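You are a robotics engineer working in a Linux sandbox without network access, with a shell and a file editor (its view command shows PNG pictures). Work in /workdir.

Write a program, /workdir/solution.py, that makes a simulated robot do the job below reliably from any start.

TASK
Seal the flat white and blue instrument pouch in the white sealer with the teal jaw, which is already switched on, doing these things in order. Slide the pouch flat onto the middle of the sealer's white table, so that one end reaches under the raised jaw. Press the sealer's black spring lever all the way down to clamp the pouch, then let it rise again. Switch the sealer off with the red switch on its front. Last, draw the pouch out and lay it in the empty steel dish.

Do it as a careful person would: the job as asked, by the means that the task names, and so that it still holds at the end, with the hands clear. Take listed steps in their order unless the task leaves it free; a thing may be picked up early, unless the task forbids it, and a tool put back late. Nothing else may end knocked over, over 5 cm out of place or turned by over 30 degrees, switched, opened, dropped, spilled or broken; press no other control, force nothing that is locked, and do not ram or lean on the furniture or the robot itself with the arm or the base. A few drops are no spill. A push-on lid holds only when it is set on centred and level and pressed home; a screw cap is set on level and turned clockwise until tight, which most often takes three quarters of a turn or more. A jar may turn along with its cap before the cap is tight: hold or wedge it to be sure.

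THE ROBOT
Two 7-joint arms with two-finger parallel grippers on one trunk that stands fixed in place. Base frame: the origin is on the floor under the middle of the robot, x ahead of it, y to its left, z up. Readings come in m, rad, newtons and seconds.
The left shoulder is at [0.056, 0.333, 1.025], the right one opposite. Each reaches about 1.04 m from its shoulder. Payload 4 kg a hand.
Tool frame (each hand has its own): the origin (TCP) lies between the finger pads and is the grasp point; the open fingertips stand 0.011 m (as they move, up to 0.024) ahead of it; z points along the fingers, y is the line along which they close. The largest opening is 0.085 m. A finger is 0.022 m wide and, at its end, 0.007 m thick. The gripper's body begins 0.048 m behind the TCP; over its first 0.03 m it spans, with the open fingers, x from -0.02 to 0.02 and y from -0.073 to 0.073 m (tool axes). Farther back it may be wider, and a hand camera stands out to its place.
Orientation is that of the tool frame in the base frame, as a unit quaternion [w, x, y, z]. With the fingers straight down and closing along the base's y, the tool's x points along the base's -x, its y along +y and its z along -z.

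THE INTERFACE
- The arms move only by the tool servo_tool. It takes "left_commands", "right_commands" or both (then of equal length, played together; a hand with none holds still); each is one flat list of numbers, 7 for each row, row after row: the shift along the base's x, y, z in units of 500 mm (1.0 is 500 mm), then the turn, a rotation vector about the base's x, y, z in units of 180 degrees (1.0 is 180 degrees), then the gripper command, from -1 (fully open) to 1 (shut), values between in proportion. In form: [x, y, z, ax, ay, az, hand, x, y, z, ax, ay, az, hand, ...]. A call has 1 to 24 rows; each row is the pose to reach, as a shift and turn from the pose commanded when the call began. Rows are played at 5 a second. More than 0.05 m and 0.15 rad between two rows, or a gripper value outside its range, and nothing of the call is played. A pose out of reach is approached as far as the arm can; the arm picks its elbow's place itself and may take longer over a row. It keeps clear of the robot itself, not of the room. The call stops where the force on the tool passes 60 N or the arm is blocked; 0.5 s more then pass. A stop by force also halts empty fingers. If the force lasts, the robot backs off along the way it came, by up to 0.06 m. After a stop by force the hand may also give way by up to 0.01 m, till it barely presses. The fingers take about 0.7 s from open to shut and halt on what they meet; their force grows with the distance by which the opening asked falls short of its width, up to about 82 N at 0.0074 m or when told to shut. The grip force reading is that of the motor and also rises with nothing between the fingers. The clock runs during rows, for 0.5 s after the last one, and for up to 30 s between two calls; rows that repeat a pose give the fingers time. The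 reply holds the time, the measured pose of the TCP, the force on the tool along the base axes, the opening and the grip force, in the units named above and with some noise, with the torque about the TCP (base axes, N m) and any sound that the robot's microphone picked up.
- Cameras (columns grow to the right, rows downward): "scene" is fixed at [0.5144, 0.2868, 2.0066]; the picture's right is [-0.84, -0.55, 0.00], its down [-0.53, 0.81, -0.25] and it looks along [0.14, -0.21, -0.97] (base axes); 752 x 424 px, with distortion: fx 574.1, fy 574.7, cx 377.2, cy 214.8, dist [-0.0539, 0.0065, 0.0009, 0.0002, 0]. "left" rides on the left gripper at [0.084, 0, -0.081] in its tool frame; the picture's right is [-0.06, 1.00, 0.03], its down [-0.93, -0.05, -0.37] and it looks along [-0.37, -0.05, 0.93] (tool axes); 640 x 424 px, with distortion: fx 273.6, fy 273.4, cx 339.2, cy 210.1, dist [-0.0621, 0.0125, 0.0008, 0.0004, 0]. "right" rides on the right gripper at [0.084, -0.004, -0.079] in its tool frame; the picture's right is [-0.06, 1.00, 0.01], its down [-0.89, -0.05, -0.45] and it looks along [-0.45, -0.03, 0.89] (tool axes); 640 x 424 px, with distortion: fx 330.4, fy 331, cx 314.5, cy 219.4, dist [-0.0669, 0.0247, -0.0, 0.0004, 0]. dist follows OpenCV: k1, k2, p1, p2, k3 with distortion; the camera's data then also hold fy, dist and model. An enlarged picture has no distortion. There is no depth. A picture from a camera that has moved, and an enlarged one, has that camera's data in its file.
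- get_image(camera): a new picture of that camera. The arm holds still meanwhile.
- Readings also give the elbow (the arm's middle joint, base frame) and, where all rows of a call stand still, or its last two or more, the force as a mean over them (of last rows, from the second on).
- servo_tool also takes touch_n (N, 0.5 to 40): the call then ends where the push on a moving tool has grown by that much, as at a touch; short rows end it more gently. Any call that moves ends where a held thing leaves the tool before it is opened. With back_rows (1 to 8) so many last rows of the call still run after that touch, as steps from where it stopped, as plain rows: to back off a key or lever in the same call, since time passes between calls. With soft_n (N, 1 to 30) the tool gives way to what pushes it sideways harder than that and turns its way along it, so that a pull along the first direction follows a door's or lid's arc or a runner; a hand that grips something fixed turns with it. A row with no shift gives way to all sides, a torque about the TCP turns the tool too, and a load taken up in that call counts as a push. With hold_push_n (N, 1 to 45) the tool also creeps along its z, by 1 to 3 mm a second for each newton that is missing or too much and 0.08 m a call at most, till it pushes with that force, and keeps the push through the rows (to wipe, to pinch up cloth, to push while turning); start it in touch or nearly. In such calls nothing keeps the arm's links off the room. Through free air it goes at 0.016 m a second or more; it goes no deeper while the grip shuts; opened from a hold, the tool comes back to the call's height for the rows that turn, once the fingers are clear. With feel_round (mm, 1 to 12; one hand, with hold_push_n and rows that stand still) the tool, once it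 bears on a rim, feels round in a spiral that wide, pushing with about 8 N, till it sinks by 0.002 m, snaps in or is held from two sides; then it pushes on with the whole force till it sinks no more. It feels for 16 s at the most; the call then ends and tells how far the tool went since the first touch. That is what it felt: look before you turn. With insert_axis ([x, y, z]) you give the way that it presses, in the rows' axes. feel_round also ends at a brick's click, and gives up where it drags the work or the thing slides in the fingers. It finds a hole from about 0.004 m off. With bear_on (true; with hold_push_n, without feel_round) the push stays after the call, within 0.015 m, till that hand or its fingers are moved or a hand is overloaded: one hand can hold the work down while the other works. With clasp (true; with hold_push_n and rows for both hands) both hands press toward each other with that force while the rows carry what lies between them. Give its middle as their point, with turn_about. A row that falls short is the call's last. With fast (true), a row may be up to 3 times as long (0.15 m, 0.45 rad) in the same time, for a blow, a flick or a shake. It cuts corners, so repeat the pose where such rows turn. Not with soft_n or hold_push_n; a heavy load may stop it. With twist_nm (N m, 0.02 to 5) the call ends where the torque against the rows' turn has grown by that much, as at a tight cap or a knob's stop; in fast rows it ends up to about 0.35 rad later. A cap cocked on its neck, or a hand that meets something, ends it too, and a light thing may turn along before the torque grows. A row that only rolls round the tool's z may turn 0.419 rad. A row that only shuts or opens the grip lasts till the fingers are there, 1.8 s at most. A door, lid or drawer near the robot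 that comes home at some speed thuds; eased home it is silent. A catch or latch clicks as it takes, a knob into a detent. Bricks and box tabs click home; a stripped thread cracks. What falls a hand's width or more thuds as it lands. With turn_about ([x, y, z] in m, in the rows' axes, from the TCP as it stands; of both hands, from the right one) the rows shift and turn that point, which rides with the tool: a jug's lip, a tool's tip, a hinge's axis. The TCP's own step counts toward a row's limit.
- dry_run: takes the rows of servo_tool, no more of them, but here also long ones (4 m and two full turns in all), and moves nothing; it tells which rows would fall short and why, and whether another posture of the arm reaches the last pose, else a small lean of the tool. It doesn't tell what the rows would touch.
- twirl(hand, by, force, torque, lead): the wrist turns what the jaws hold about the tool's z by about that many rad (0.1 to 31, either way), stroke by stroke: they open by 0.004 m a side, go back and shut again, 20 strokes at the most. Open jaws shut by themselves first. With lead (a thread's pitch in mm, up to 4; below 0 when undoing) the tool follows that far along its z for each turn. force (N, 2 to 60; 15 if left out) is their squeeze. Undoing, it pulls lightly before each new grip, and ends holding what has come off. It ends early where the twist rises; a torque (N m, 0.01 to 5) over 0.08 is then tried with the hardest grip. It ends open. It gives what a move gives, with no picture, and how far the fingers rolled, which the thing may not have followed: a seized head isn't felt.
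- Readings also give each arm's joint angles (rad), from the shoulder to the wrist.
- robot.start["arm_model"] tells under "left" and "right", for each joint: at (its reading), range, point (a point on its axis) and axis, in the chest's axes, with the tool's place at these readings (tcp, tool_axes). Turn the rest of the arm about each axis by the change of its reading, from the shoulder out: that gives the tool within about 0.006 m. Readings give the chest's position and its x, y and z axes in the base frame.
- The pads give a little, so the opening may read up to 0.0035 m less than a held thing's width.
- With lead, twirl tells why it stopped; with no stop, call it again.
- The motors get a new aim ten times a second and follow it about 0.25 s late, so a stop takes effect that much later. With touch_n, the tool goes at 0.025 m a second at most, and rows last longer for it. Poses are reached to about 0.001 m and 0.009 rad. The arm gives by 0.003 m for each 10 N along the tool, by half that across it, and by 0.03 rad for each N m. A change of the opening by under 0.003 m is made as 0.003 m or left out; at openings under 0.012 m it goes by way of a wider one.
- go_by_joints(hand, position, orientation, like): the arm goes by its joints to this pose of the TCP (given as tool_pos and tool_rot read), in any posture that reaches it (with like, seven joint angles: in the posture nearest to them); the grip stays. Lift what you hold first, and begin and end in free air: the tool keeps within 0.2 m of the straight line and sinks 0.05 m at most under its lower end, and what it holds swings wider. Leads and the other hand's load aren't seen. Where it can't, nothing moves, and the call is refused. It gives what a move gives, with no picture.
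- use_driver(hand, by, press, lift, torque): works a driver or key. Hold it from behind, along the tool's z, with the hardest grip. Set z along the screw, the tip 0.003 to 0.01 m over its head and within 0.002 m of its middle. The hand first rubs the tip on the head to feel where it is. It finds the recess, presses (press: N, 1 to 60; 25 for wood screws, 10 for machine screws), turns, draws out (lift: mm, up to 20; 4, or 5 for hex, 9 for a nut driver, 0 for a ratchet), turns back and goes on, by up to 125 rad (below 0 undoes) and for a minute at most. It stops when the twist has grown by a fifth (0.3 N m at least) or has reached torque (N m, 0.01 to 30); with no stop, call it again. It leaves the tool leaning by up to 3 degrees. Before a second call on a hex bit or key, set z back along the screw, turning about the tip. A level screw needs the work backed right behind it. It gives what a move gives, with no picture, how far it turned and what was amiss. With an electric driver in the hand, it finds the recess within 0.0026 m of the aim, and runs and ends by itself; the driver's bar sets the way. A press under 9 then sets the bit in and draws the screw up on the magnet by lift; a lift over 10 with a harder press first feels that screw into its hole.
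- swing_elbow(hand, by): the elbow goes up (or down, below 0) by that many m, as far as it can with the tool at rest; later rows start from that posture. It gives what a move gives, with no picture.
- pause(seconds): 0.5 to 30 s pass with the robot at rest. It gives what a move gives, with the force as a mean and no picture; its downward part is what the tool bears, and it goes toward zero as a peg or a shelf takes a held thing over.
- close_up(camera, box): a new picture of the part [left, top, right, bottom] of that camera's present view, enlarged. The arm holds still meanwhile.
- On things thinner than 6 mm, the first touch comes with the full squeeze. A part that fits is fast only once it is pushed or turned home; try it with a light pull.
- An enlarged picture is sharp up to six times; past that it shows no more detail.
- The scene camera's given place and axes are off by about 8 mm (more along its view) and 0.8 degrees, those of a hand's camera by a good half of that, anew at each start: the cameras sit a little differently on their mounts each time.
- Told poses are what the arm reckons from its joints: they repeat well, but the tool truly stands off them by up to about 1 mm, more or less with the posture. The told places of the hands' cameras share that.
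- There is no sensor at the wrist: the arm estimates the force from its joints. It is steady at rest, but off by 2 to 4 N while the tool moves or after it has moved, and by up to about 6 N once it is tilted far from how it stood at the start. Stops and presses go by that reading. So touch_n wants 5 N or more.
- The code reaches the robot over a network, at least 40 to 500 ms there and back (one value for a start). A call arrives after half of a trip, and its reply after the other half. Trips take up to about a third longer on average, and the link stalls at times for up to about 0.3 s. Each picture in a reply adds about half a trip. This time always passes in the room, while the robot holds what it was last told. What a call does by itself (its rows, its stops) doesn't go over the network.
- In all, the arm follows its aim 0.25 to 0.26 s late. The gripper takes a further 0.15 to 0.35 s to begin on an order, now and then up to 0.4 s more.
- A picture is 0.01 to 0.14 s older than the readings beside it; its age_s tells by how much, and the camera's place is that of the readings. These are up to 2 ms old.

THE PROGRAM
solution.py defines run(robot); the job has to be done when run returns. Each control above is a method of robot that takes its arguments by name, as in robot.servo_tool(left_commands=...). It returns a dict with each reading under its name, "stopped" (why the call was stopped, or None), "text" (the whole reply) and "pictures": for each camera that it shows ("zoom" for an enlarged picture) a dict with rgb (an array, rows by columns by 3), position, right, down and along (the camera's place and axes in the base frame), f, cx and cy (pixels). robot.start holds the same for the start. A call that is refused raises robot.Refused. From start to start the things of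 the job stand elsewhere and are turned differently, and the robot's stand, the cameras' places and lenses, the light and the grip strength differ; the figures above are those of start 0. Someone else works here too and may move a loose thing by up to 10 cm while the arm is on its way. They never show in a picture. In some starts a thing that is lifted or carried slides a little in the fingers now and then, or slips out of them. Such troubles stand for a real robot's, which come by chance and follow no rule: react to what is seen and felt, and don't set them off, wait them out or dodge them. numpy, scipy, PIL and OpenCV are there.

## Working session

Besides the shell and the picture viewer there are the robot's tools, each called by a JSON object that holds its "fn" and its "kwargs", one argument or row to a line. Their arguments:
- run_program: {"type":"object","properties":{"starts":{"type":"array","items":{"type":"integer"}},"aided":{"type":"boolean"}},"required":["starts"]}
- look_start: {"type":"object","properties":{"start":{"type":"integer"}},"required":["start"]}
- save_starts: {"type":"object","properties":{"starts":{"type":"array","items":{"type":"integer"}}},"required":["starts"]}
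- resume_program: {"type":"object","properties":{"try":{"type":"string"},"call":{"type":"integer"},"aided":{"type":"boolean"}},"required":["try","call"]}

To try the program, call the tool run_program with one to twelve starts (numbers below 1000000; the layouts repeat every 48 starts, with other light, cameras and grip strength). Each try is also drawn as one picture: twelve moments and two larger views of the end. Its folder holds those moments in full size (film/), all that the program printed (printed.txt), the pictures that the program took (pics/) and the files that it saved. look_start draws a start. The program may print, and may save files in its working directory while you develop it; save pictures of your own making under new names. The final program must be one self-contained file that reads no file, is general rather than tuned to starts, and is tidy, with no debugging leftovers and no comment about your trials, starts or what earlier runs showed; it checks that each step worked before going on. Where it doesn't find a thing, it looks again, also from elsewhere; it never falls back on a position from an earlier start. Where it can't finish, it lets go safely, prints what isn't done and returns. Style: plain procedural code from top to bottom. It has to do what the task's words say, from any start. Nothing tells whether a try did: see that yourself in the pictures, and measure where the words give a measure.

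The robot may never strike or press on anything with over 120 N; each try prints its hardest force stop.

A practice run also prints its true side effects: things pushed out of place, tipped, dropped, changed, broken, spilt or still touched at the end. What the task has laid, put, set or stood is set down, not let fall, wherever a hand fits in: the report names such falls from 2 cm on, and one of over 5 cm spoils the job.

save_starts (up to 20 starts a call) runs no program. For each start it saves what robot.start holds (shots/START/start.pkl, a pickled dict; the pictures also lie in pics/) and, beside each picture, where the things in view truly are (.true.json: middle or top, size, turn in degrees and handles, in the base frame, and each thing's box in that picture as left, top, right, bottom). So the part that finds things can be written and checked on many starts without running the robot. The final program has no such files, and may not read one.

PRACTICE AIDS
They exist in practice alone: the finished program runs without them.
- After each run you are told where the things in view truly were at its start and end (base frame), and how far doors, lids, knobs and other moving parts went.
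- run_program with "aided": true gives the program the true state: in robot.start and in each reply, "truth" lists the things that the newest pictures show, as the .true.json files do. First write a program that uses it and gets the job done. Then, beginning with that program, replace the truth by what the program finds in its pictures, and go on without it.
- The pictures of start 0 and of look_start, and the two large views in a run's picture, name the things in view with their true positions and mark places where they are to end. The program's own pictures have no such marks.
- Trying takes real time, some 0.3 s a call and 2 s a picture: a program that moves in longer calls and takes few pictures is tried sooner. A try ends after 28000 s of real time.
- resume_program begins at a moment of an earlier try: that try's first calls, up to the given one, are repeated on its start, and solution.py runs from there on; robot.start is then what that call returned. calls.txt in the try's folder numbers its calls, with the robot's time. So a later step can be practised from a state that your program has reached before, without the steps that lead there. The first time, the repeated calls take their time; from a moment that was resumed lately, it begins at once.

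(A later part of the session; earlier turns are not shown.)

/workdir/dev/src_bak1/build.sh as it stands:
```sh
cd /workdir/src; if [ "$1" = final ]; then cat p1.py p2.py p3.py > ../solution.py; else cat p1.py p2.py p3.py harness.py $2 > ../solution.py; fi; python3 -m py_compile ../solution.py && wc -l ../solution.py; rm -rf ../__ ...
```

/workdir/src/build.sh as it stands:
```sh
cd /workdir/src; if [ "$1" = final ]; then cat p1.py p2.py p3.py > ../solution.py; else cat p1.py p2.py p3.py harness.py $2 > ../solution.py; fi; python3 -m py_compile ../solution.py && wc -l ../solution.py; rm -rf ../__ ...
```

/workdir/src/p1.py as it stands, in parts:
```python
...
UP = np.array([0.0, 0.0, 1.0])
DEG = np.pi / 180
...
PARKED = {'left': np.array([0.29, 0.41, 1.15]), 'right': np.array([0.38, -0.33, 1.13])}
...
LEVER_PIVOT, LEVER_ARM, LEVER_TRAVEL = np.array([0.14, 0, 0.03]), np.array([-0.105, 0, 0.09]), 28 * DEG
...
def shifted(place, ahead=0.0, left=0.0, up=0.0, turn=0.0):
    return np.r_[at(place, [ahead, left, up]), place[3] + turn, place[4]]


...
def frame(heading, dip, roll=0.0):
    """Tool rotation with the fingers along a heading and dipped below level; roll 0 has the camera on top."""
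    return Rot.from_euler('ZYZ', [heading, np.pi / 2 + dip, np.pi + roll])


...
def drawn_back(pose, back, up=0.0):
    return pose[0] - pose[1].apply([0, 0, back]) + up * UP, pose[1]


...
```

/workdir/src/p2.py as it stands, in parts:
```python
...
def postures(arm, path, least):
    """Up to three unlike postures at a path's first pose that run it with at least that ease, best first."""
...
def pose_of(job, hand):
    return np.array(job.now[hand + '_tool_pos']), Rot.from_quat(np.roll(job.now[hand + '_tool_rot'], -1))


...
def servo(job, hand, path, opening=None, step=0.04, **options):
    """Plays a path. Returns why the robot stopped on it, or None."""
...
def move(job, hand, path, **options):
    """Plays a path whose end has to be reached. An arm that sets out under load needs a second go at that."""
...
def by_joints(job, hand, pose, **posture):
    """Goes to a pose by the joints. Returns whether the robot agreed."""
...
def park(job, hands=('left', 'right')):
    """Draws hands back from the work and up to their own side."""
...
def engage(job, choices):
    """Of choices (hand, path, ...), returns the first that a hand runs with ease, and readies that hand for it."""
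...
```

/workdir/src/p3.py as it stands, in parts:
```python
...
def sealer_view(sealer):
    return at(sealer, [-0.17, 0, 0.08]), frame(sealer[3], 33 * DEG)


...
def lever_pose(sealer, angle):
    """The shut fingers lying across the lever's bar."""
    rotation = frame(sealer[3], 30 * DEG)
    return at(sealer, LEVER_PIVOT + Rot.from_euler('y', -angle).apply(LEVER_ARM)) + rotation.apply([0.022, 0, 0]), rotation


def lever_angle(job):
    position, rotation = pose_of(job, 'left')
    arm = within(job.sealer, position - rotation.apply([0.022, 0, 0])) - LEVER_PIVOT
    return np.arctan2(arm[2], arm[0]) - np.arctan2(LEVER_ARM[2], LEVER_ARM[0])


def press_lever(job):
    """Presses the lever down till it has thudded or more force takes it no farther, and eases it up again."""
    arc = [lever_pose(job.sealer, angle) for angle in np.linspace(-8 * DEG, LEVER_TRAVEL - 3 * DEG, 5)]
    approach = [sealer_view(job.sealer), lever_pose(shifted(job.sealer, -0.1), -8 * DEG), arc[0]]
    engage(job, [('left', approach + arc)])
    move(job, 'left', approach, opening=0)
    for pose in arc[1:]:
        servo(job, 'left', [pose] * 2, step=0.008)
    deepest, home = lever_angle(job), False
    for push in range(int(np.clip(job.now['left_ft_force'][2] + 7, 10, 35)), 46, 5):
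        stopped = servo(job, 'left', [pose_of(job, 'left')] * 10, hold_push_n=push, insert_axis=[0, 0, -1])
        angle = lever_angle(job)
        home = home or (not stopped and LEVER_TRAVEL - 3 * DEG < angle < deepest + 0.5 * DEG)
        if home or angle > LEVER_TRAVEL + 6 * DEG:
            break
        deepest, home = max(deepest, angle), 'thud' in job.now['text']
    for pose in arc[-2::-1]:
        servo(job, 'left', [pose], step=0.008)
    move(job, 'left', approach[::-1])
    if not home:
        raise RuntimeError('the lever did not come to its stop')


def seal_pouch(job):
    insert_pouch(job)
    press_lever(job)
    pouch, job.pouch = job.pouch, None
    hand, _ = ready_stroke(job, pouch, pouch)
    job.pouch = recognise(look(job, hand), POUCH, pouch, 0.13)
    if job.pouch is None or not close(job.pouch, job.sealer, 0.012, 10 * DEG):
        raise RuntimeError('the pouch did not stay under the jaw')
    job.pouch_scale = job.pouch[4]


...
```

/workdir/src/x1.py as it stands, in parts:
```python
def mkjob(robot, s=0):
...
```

View /workdir/runs/028_start13/film.png

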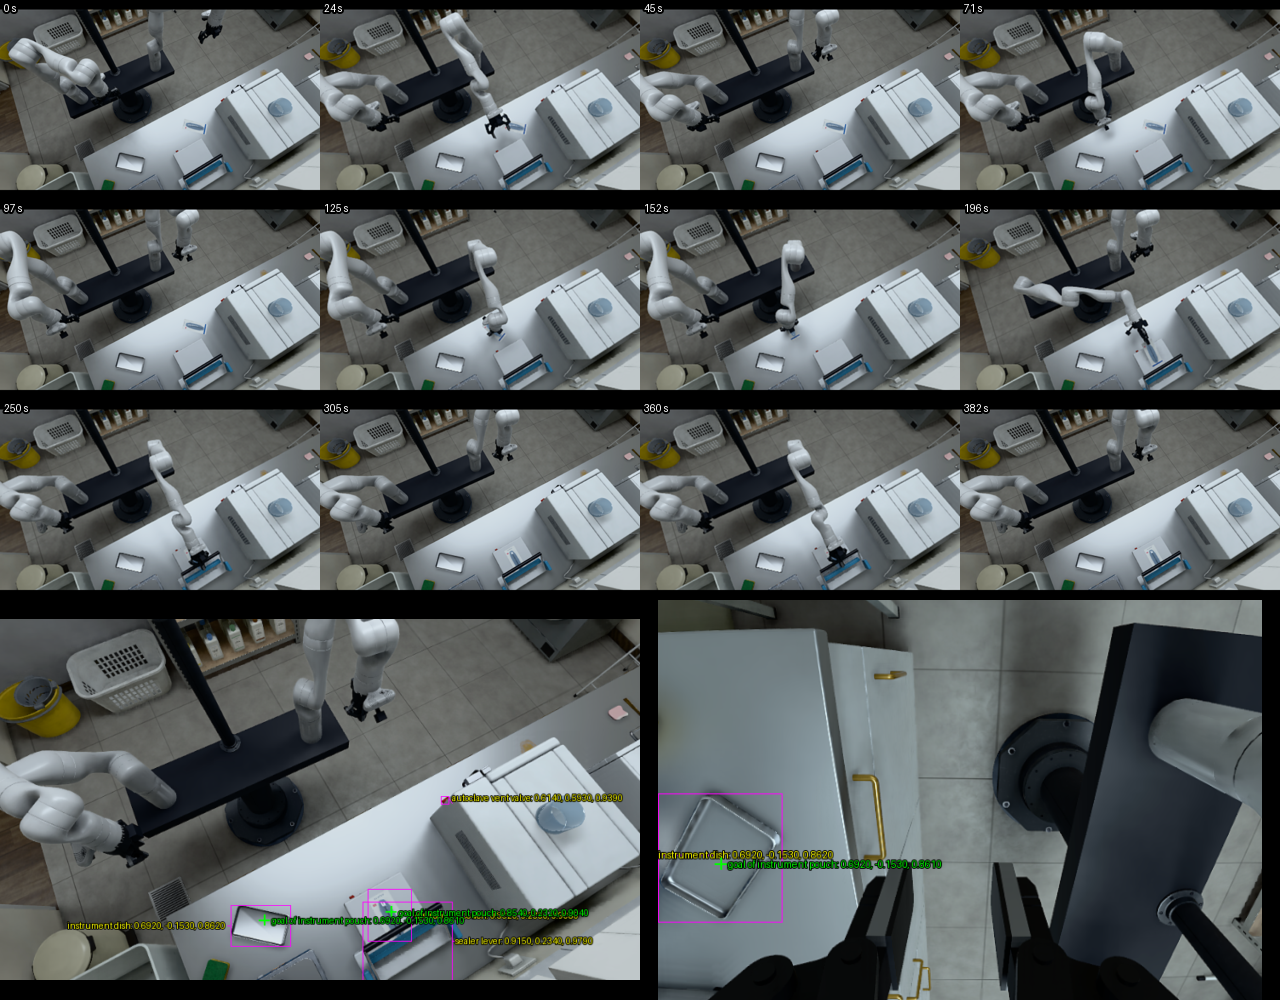

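```bash
cd /workdir && cat > dev/intool.py <<'EOF'
import sys,glob,re
for d in sorted(sum([glob.glob(f'/workdir/runs/{a}*') for a in sys.argv[1:]],[])):
    L=open(d+'/log.txt').read().split('\n'); o=[]; last=None
    for i,l in enumerate(L):
        if ('take/grip' in l or 'convey ser' in l) and 'TRUE' in L[i+1]:
            v=[int(float(x)) for x in L[i+1].split('intool [')[1][:-1].split()]
            if 'take' in l: o.append('|')
            if 'take' in l or max(abs(a-b) for a,b in zip(v,last))>3: o.append('%s:%s'%(l.split()[0],','.join(map(str,v)))); last=v
    print(d[14:],*o)
EOF
python3 dev/intool.py 020 022 028; awk '/^[0-9]/{n=$1} n>=192 && n<=199' runs/028_start13/log.txt | cut -c1-200 | head -14; grep -h "park ser r\|by_joints go_ r" runs/028_start13/log.txt | tail -1 | cut -c1-220
```

```text
020_start1 | 79:-1,5,92 | 173:2,-5,91
020_start2 | 70:0,4,92 | 144:1,4,92
020_start31
020_start4 | 54:-1,5,96 | 137:-1,5,94
020_start5 | 54:1,4,95 | 128:-1,-4,94
020_start7
022_start10 | 85:1,-4,91 86:0,-4,97 | 162:0,4,92
022_start21 | 88:1,4,95 | 181:1,-5,94
022_start31 | 81:0,-4,93 84:-2,-3,99 | 149:0,-6,92
022_start7 | 81:1,4,94 | 170:0,5,93
022_start8 | 95:-1,5,94 | 166:2,-4,91
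022_start9 | 72:0,-5,91 | 135:0,5,91
028_start0 | 89:1,3,93 | 190:-1,-3,93 195:0,-4,98
028_start11 | 90:-1,4,92 | 185:0,-3,90
028_start12 | 88:0,4,92 | 180:0,5,92
028_start13 | 92:0,-5,92
028_start14 | 88:1,-4,94 | 176:1,4,92 178:10,4,101
028_start20 | 88:0,-4,91 | 158:-1,-4,92
192 seal_pouch/press_lever ser l 365.5 [0.9098, 0.2332, 1.0193] F [-1.3, 1.3, 20.4] o 0.0 66.6 q [0.5, 0.9, 0.6, 1.2, -1.0, 0.2, 0.5]  
      LEVER 7.4
193 seal_pouch/press_lever ser l 367.1 [0.92, 0.2334, 1.0315] F [5.7, 1.8, 10.0] o 0.0 66.8 q [0.5, 0.9, 0.7, 1.1, -1.0, 0.3, 0.5]  
      LEVER 0.9
194 seal_pouch/press_lever ser l 368.4 [0.9323, 0.2304, 1.044] F [1.6, -0.6, -0.4] o 0.0 61.5 q [0.5, 0.9, 0.8, 1.1, -1.0, 0.3, 0.4]  
      LEVER -0.0
195 seal_pouch/press_lever ser l 370.6 [0.7021, 0.2253, 0.9843] F [0.0, -0.3, -0.9] o 0.0 61.2 q [0.3, 0.5, 0.0, 2.0, -0.8, -0.4, 0.5]  
      LEVER -0.0
196 stand_clear/park ser l 371.9 [0.6865, 0.2247, 1.0605] F [-1.0, -1.9, -1.0] o 0.0 61.2 q [0.6, 0.3, 0.4, 1.9, -1.2, -0.2, 1.0]  
197 stand_clear/park ser l 376.7 [0.2893, 0.4104, 1.1498] F [0.6, -1.0, -1.1] o 0.0 61.2 q [0.9, -0.4, 0.8, 1.7, -2.9, -1.7, 3.0]  
198 seal_pouch/insert_pouch/find/look get_image scene P [0.862, 0.233, 0.908] 2.0 0 [0.904, 0.913] D [0.692, -0.153, 0.862] -128.0
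199 seal_pouch/insert_pouch/find/look_closely close_up scene P [0.862, 0.233, 0.908] 2.0 0 [0.904, 0.913] D [0.692, -0.153, 0.862] -128.0
   MEASURE dish [ 0.7013 -0.173   0.8537] hd 52.3 sc 1.015 tilt 0.0 0.0 share 1.00 err [  9.3 -20.   -0.3] 0.3
199 seal_pouch/insert_pouch/slide/ready_stroke/engage/by_joints go_by_joints REFUSED it found no way there; nothing moved
100 seal_pouch/insert_pouch/slide/ready_stroke/engage/park ser r 204.6 [0.3794, -0.3295, 1.1298] F [2.8, 0.8, -0.1] o 0.03 0.1 q [-1.1, 0.5, -1.8, 1.6, -2.6, -1.7, 0.9]  
```

```bash
cd /workdir && cat > dev/bj.py <<'EOF'
import sys,glob,re
for d in sorted(sum([glob.glob(f'/workdir/runs/{a}*') for a in sys.argv[1:]],[])):
    L=open(d+'/log.txt').read().split('\n'); q={}; t=0; ref=0
    for l in L:
        if 'REFUSED' in l: ref+=1
        m=re.match(r'(\d+) (\S+) (\S+) ([lr]) ([\d.]+) .* q (\[.*?\])',l)
        if m:
            if m[3]=='go_': print(d[23:],m[1],m[4],m[2].split('/')[-3][:12],q.get(m[4],'').replace(', ',' '),m[6].replace(', ',' '),'%.0fs'%(float(m[5])-t),'after %d refusals'%ref if ref else ''); ref=0
            q[m[4]]=m[6]; t=float(m[5])
EOF
python3 dev/bj.py 028
```

```text
0 5 l go [-1.6 0.6 -2.2 1.7 0.5 1.9 2.6] [-0.0 -0.2 0.2 1.7 0.0 1.6 0.3] 10s 
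0 98 l ready_stroke [1.0 -0.4 0.8 1.7 0.3 1.7 -0.2] [0.0 -0.2 0.3 1.7 0.1 1.6 0.2] 3s after 2 refusals
0 185 r lay_in_dish [0.9 -0.0 0.9 1.6 0.0 1.5 0.6] [-1.2 0.5 -1.8 1.5 -2.7 -1.7 1.0] 17s 
0 207 r see_into_dis [-1.0 0.1 -1.1 1.6 -3.1 -1.6 0.1] [-0.2 0.0 -0.2 1.6 -0.0 1.6 0.0] 13s 
11 20 l feel_edge [-1.6 0.7 -2.2 1.7 0.5 1.9 -0.6] [-0.4 -0.2 -0.0 1.7 -0.0 1.6 0.3] 10s 
11 86 r transfer [-1.9 -0.2 -1.7 1.6 -0.2 1.6 0.3] [-0.2 0.0 -0.2 1.6 0.0 1.6 1.6] 8s after 2 refusals
11 98 l ready_stroke [0.2 -0.2 0.4 1.7 0.1 1.6 0.2] [-0.6 -0.2 -0.2 1.7 -0.0 1.6 0.4] 3s 
11 135 r switch_off [0.1 0.0 0.1 1.6 -0.0 1.5 1.6] [0.1 0.0 0.1 1.6 0.0 1.6 0.6] 4s 
11 180 r lay_in_dish [0.2 0.0 0.2 1.6 -0.0 1.5 0.6] [-1.2 0.5 -1.8 1.5 -2.7 -1.7 1.0] 12s 
12 5 l go [0.0 -0.2 0.3 1.7 0.1 1.6 -2.9] [-0.6 -0.2 -0.2 1.7 -0.0 1.6 0.5] 13s 
12 11 l go [-0.1 -0.2 0.2 1.7 0.0 1.6 0.4] [-0.1 -0.2 0.2 1.7 0.0 1.6 0.4] 1s 
12 39 r go [-1.1 0.5 -1.8 1.6 0.5 1.7 2.5] [-0.2 0.0 -0.2 1.6 0.0 1.6 -0.1] 8s 
12 176 r lay_in_dish [0.5 -0.0 0.5 1.6 -0.0 1.6 0.4] [0.5 -0.0 0.5 1.6 -0.0 1.6 1.5] 7s after 1 refusals
13 5 l go [0.2 -0.2 0.4 1.7 0.1 1.6 -2.9] [0.2 -0.2 0.4 1.7 0.1 1.6 0.2] 11s 
13 11 l go [0.4 -0.2 0.6 1.7 0.1 1.6 0.1] [-0.2 -0.2 0.1 1.7 0.0 1.6 0.3] 2s 
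13 88 r transfer [1.0 -0.0 1.0 1.6 0.0 1.5 0.0] [-1.2 0.5 -1.8 1.6 -2.7 -1.7 1.0] 14s 
13 101 l ready_stroke [0.9 -0.3 0.8 1.7 0.2 1.7 3.1] [0.0 -0.2 0.3 1.7 0.1 1.6 0.2] 9s 
14 5 l go [0.9 -0.3 0.8 1.7 0.2 1.7 3.1] [-1.1 -0.2 -0.6 1.7 -0.1 1.6 0.4] 10s 
14 84 r transfer [1.0 -0.0 1.0 1.6 0.0 1.5 0.1] [-1.1 0.6 -1.9 1.6 -2.6 -1.7 0.9] 14s 
14 96 r engage [-2.2 -0.0 -2.6 1.7 -3.1 -1.1 1.3] [-1.2 0.3 -1.6 1.6 -2.8 -1.6 1.3] 4s 
14 97 l ready_stroke [-0.4 -0.2 -0.1 1.7 -0.0 1.6 0.2] [0.8 -0.3 0.8 1.7 0.2 1.7 -0.1] 5s 
14 133 r switch_off [-1.2 0.3 -1.6 1.6 -2.8 -1.6 1.3] [-0.2 0.0 -0.2 1.6 0.0 1.6 0.6] 13s 
14 192 r see_into_dis [1.3 0.5 2.0 1.6 2.7 -1.7 -0.1] [0.2 0.0 0.2 1.6 -0.0 1.5 0.0] 11s 
20 5 l go [0.9 -0.3 0.8 1.7 0.2 1.7 3.1] [0.7 -0.3 0.7 1.7 0.2 1.7 -0.1] 11s 
20 84 r transfer [-0.4 0.0 -0.4 1.6 0.0 1.5 0.1] [-1.2 0.5 -1.8 1.6 -2.7 -1.7 1.0] 15s 
20 175 r see_into_dis [-1.0 0.7 -2.0 1.6 -2.5 -1.8 2.8] [-0.3 0.0 -0.3 1.6 0.0 1.5 -0.0] 11s 
```

```bash
cd /workdir && python3 - <<'EOF'
p=open('src/p3.py').read()
i=p.index("def press_lever"); j=p.index("def seal_pouch")
p=p[:i]+'''def follow_lever(job, arc):
    """Follows the lever's arc, aiming lower by as much as the stretched arm gives, so as not to drag the sealer."""
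    for pose in arc:
        servo(job, 'left', [drawn_back(pose, 0, -0.0004 * job.now['left_ft_force'][2])] * 2, step=0.008)


def press_lever(job):
    """Presses the lever till more force takes it no farther, or it thuds and blocks the arm, and eases it up again."""
    arc = [lever_pose(job.sealer, angle) for angle in np.radians([-8, 4, 10, 16, 21])]
    approach = [sealer_view(job.sealer), lever_pose(shifted(job.sealer, -0.1), -8 * DEG), arc[0]]
    engage(job, [('left', approach + arc + [lever_pose(job.sealer, LEVER_TRAVEL)])])
    move(job, 'left', approach, opening=0)
    follow_lever(job, arc[1:])
    deepest, thudded = lever_angle(job), False
    for push in np.clip(1.25 * job.now['left_ft_force'][2] + np.arange(7, 40, 5), 10, 45).tolist():
        blocked = servo(job, 'left', [pose_of(job, 'left')] * 20, hold_push_n=push,
                        insert_axis=frame(job.sealer[3], 100 * DEG).apply(UP).tolist())
        angle, thudded = lever_angle(job), thudded or 'thud' in job.now['text']
        home = thudded if blocked else LEVER_TRAVEL - 3 * DEG < angle < deepest + 0.5 * DEG
        if home or angle > LEVER_TRAVEL + 6 * DEG:
            break
        deepest = max(deepest, angle)
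    follow_lever(job, arc[-2::-1])
    move(job, 'left', approach[::-1])
    if not home:
        raise RuntimeError('the lever did not come to its stop')


'''+p[j:]
open('src/p3.py','w').write(p)
EOF
(cat src/xb.py; cat <<'EOF'

def _run(robot):
    job = mkjob(robot)
    press_lever(job)
    rng = np.random.default_rng(1); arm = job.arms['left']; park(job)
    for spot in [PARKED['left'], np.array([.4, .3, 1.15]), np.array([.46, .22, 1.22])]:
        print('spot', spot)
        servo(job, 'left', [(spot, pose_of(job, 'left')[1])])
        for i in range(14):
            ready = spot, frame(rng.uniform(-3, 3), 90 * DEG)
            P = postures(arm, [ready, (np.array([.6, .2, 1.]), ready[1])], .1)
            if not P: continue
            q = P[rng.integers(len(P))]; q0 = np.array(job.now['left_joint angles'])
            print('ok ' if by_joints(job, 'left', ready, like=q.tolist()) else 'NO ', *q0.round(1), '->', *q.round(1))
EOF
) > src/x1.py; sh src/build.sh dev x1.py
cat > dev/lev.sh <<'EOF'
for r in $*; do echo == $r; grep -h -A2 "press_lever.* ser" /workdir/runs/$r/log.txt | grep -v TRUE | sed -E 's/ [a-z_\/]* ser l//; s/ q \[[^]]*\]//; s/ o 0.0 [0-9.]+//; s/\(left hand\).*blocked.*/BLOCKED/' | tr -d '\n' | sed -E 's/ +/ /g; s/(LEVER [-0-9]+\.[0-9]( ANGLE [-0-9]+\.[0-9])?)/\1\n/g' | head -14; done
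EOF
```

```text
1099 ../solution.py
```

{"fn": "resume_program", "kwargs": {
  "try": "028_start13",
  "call": 111,
  "aided": true
}}

```text
start 13: the program ran to its end; ended at 554 s after 65 calls; force stops 0; side effects: none; picture: runs/029_start13/film.png
truly, at the start (base frame, m): instrument pouch middle [0.674, 0.346, 0.858], turned -41.0 degrees; sealer table top [0.872, 0.232, 0.904], turned -88.0 degrees; sealer lever middle [0.933, 0.234, 0.979], turned to -0.0 degrees (shut 0.0, open 28.0); pouch sealer power switch middle [0.767, 0.153, 0.882], turned to 12.0 degrees (shut -12.0, open 12.0); instrument dish middle [0.692, -0.153, 0.862], turned -128.0 degrees; autoclave vent valve middle [0.614, 0.593, 0.939], turned to 0.0 degrees (shut 0.0, open 90.0); autoclave door middle [0.628, 0.794, 0.995], turned to 0.0 degrees (shut 0.0, open 105.0)
truly, at the end (base frame, m): instrument pouch middle [0.561, 0.061, 0.858], turned -88.0 degrees; sealer table top [0.864, 0.231, 0.904], turned -88.0 degrees; sealer lever middle [0.925, 0.233, 0.979], turned to -0.0 degrees (shut 0.0, open 28.0); pouch sealer power switch middle [0.758, 0.152, 0.882], turned to 12.0 degrees (shut -12.0, open 12.0); instrument dish middle [0.692, -0.153, 0.862], turned -128.0 degrees
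truly, parts that move: sealer lever turns from 0 (shut) to 28 (open) degrees: -0 at the start, -0 to 17.7 on the way, -0 at the end; pouch sealer power switch turns from -12 (shut) to 12 (open) degrees: 12 at the start, 12 to 12 on the way, 12 at the end; autoclave vent valve turns from 0 (shut) to 90 (open) degrees: 0 at the start, 0 to 0 on the way, 0 at the end; autoclave door turns from 0 (shut) to 105 (open) degrees: 0 at the start, 0 to 0 on the way, 0 at the end; cleaning drawer slides from 0 (shut) to 450 (open) mm: 0 at the start, 0 to 0 on the way, 0 at the end; ultrasonic bath lid turns from 0 (shut) to 100 (open) degrees: -0 at the start, -0 to -0 on the way, -0 at the end; ultrasonic bath start button slides from 0 (shut) to 3 (open) mm: -0 at the start, -0 to -0 on the way, -0 at the end; glove drawer slides from 0 (shut) to 450 (open) mm: 0 at the start, 0 to 0 on the way, 0 at the end
 -0.6 1.7 -0.1 1.6 0.2
ok  -1.0 -0.2 -0.5 1.7 -0.1 1.6 0.2 -> 0.6 -0.3 0.7 1.7 0.2 1.7 2.9
ok  0.6 -0.3 0.7 1.7 0.2 1.7 2.9 -> 1.0 -0.4 0.8 1.7 0.3 1.7 -0.4
ok  0.9 -0.3 0.8 1.7 0.2 1.7 -0.3 -> -1.1 -0.2 -0.6 1.7 -0.1 1.6 1.6
ok  -1.0 -0.2 -0.5 1.7 -0.1 1.6 1.5 -> 1.0 -0.4 0.8 1.7 0.3 1.7 1.1
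ok  1.0 -0.4 0.8 1.7 0.3 1.7 1.1 -> 1.0 -0.4 0.8 1.7 0.3 1.7 0.2
ok  1.0 -0.4 0.8 1.7 0.3 1.7 0.2 -> -0.1 -0.2 0.2 1.7 0.0 1.6 0.9
ok  -0.1 -0.2 0.2 1.7 0.0 1.6 0.9 -> -1.1 -0.2 -0.6 1.7 -0.1 1.6 2.3
ok  -1.1 -0.2 -0.6 1.7 -0.1 1.6 2.3 -> -0.0 -0.2 0.2 1.7 0.0 1.6 -1.2
spot [0.4  0.3  1.15]
ok  0.1 0.1 -0.0 1.5 0.0 1.6 -1.6 -> 1.0 0.1 1.0 1.5 -0.1 1.6 1.3
ok  0.9 0.1 0.9 1.5 -0.1 1.6 1.3 -> 1.3 0.2 1.5 1.5 -0.2 1.6 -2.7
ok  1.3 0.2 1.5 1.5 -0.2 1.6 -2.7 -> 1.3 0.2 1.5 1.5 -0.2 1.6 -2.6
ok  1.3 0.2 1.5 1.5 -0.2 1.6 -2.6 -> 1.1 0.1 1.1 1.5 -0.1 1.6 -0.2
ok  1.1 0.1 1.1 1.5 -0.1 1.6 -0.2 -> -0.8 0.2 -1.0 1.4 0.1 1.6 1.1
ok  -0.8 0.1 -1.0 1.4 0.1 1.6 1.1 -> 1.3 0.1 1.5 1.5 -0.1 1.6 -2.7
ok  1.3 0.1 1.4 1.5 -0.1 1.6 -2.7 -> 0.1 0.1 -0.0 1.5 0.0 1.6 -0.2
ok  0.2 0.1 0.1 1.5 -0.0 1.6 -0.2 -> 0.1 0.1 -0.0 1.5 -0.0 1.6 -0.8
ok  0.2 0.1 0.1 1.5 -0.0 1.6 -0.8 -> 1.0 0.1 1.0 1.5 -0.1 1.6 -1.7
ok  0.9 0.1 0.9 1.5 -0.1 1.6 -1.7 -> 1.3 0.1 1.4 1.5 -0.1 1.6 -2.4
NO  1.3 0.1 1.4 1.5 -0.1 1.6 -2.4 -> 1.3 0.4 1.8 1.5 2.8 -1.7 0.0
ok  1.3 0.1 1.4 1.5 -0.1 1.6 -2.4 -> -0.8 0.2 -1.1 1.4 0.2 1.6 -0.0
ok  -0.8 0.2 -1.0 1.4 0.1 1.6 0.0 -> -0.8 0.2 -1.0 1.4 0.1 1.6 2.4
ok  -0.8 0.2 -1.0 1.4 0.1 1.6 2.4 -> 1.0 0.1 1.0 1.5 -0.1 1.6 -2.1
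spot [0.46 0.22 1.22]
NO  0.8 0.4 1.0 1.0 -0.3 1.9 -2.1 -> 0.7 0.3 0.8 1.0 2.9 -1.9 2.5
ok  0.8 0.4 1.0 1.0 -0.3 1.9 -2.1 -> 0.3 0.3 -0.0 1.0 0.0 1.9 -2.3
ok  0.3 0.3 0.1 1.0 -0.0 1.9 -2.3 -> -0.2 0.4 -0.8 0.9 -2.9 -1.9 2.6
ok  -0.2 0.4 -0.8 0.9 -2.9 -1.9 2.6 -> -0.2 0.4 -0.7 0.9 -2.9 -1.9 1.2
ok  -0.2 0.4 -0.8 0.9 -2.9 -1.9 1.2 -> -0.1 0.3 -0.6 0.9 -2.9 -1.9 -1.5
NO  -0.1 0.3 -0.6 0.9 -2.9 -1.9 -1.5 -> 0.7 0.3 0.7 1.0 2.9 -1.9 2.0
NO  -0.1 0.3 -0.6 0.9 -2.9 -1.9 -1.5 -> 0.7 0.3 0.8 1.0 2.9 -1.9 1.4
ok  -0.1 0.3 -0.6 0.9 -2.9 -1.9 -1.5 -> 0.3 0.3 -0.0 1.0 0.0 1.9 -2.1
NO  0.2 0.3 -0.1 1.0 0.0 1.9 -2.1 -> -0.1 0.4 -0.7 0.9 -2.9 -1.9 -1.8
ok  0.2 0.3 -0.1 1.0 0.0 1.9 -2.1 -> 0.3 0.3 -0.0 1.0 0.0 1.9 -2.4
NO  0.3 0.3 -0.0 1.0 0.0 1.9 -2.4 -> 0.7 0.3 0.7 1.0 2.9 -1.9 0.9
ok  0.3 0.3 -0.0 1.0 0.0 1.9 -2.4 -> 0.9 0.4 1.0 1.0 -0.3 1.9 0.2
ok  0.8 0.3 1.0 1.0 -0.3 1.9 0.2 -> 0.8 0.3 0.9 1.0 2.9 -1.9 -1.8
ok  0.8 0.3 0.9 1.0 2.9 -1.9 -1.8 -> 0.3 0.3 0.0 1.0 -0.0 1.9 -1.1
```

```bash
cd /workdir && sh dev/lev.sh 029_start13
```

```text
== 029_start13
4 218.5 [0.9313, 0.234, 1.0565] F [-0.6, -1.4, -0.9] LEVER -0.0
5 220.0 [0.9154, 0.234, 1.0432] F [8.0, -0.5, 4.0] LEVER -0.0
6 221.6 [0.9047, 0.2339, 1.0311] F [8.3, -0.1, 11.5] LEVER 6.7
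7 223.1 [0.8957, 0.2334, 1.018] F [1.1, 2.3, 21.9] LEVER 13.1
8 225.2 [0.8998, 0.2319, 1.0167] F [12.5, 0.6, 13.3] stopped in row 5 BLOCKED LEVER 12.2 ANGLE 13.3
9 229.7 [0.8947, 0.232, 1.0079] F [2.9, 0.8, 22.8] LEVER 16.5 ANGLE 17.5
10 234.8 [0.8971, 0.2317, 1.0155] F [12.8, 0.0, 13.8] stopped in row 20 BLOCKED LEVER 12.8 ANGLE 14.2
11 239.8 [0.8937, 0.2315, 1.0102] F [11.6, 0.4, 17.8] stopped in row 20 BLOCKED LEVER 15.1 ANGLE 16.8
12 244.9 [0.89, 0.2313, 1.0051] F [13.6, -0.1, 18.3] thud stopped in row 20 BLOCKED LEVER 17.7 ANGLE 19.3
13 246.2 [0.8936, 0.2313, 1.0084] F [2.9, 0.8, 22.9] LEVER 15.5
14 247.4 [0.9028, 0.2319, 1.0135] F [-0.4, -1.3, 21.9] LEVER 11.6
15 248.7 [0.9098, 0.2321, 1.0236] F [-4.4, -2.6, 20.2] LEVER 6.8
16 250.5 [0.9313, 0.236, 1.0328] F [0.8, -1.7, 7.9] LEVER -0.0
17 252.8 [0.7022, 0.2286, 0.9743] F [0.7, -1.2, -0.2] LEVER -0.0
```

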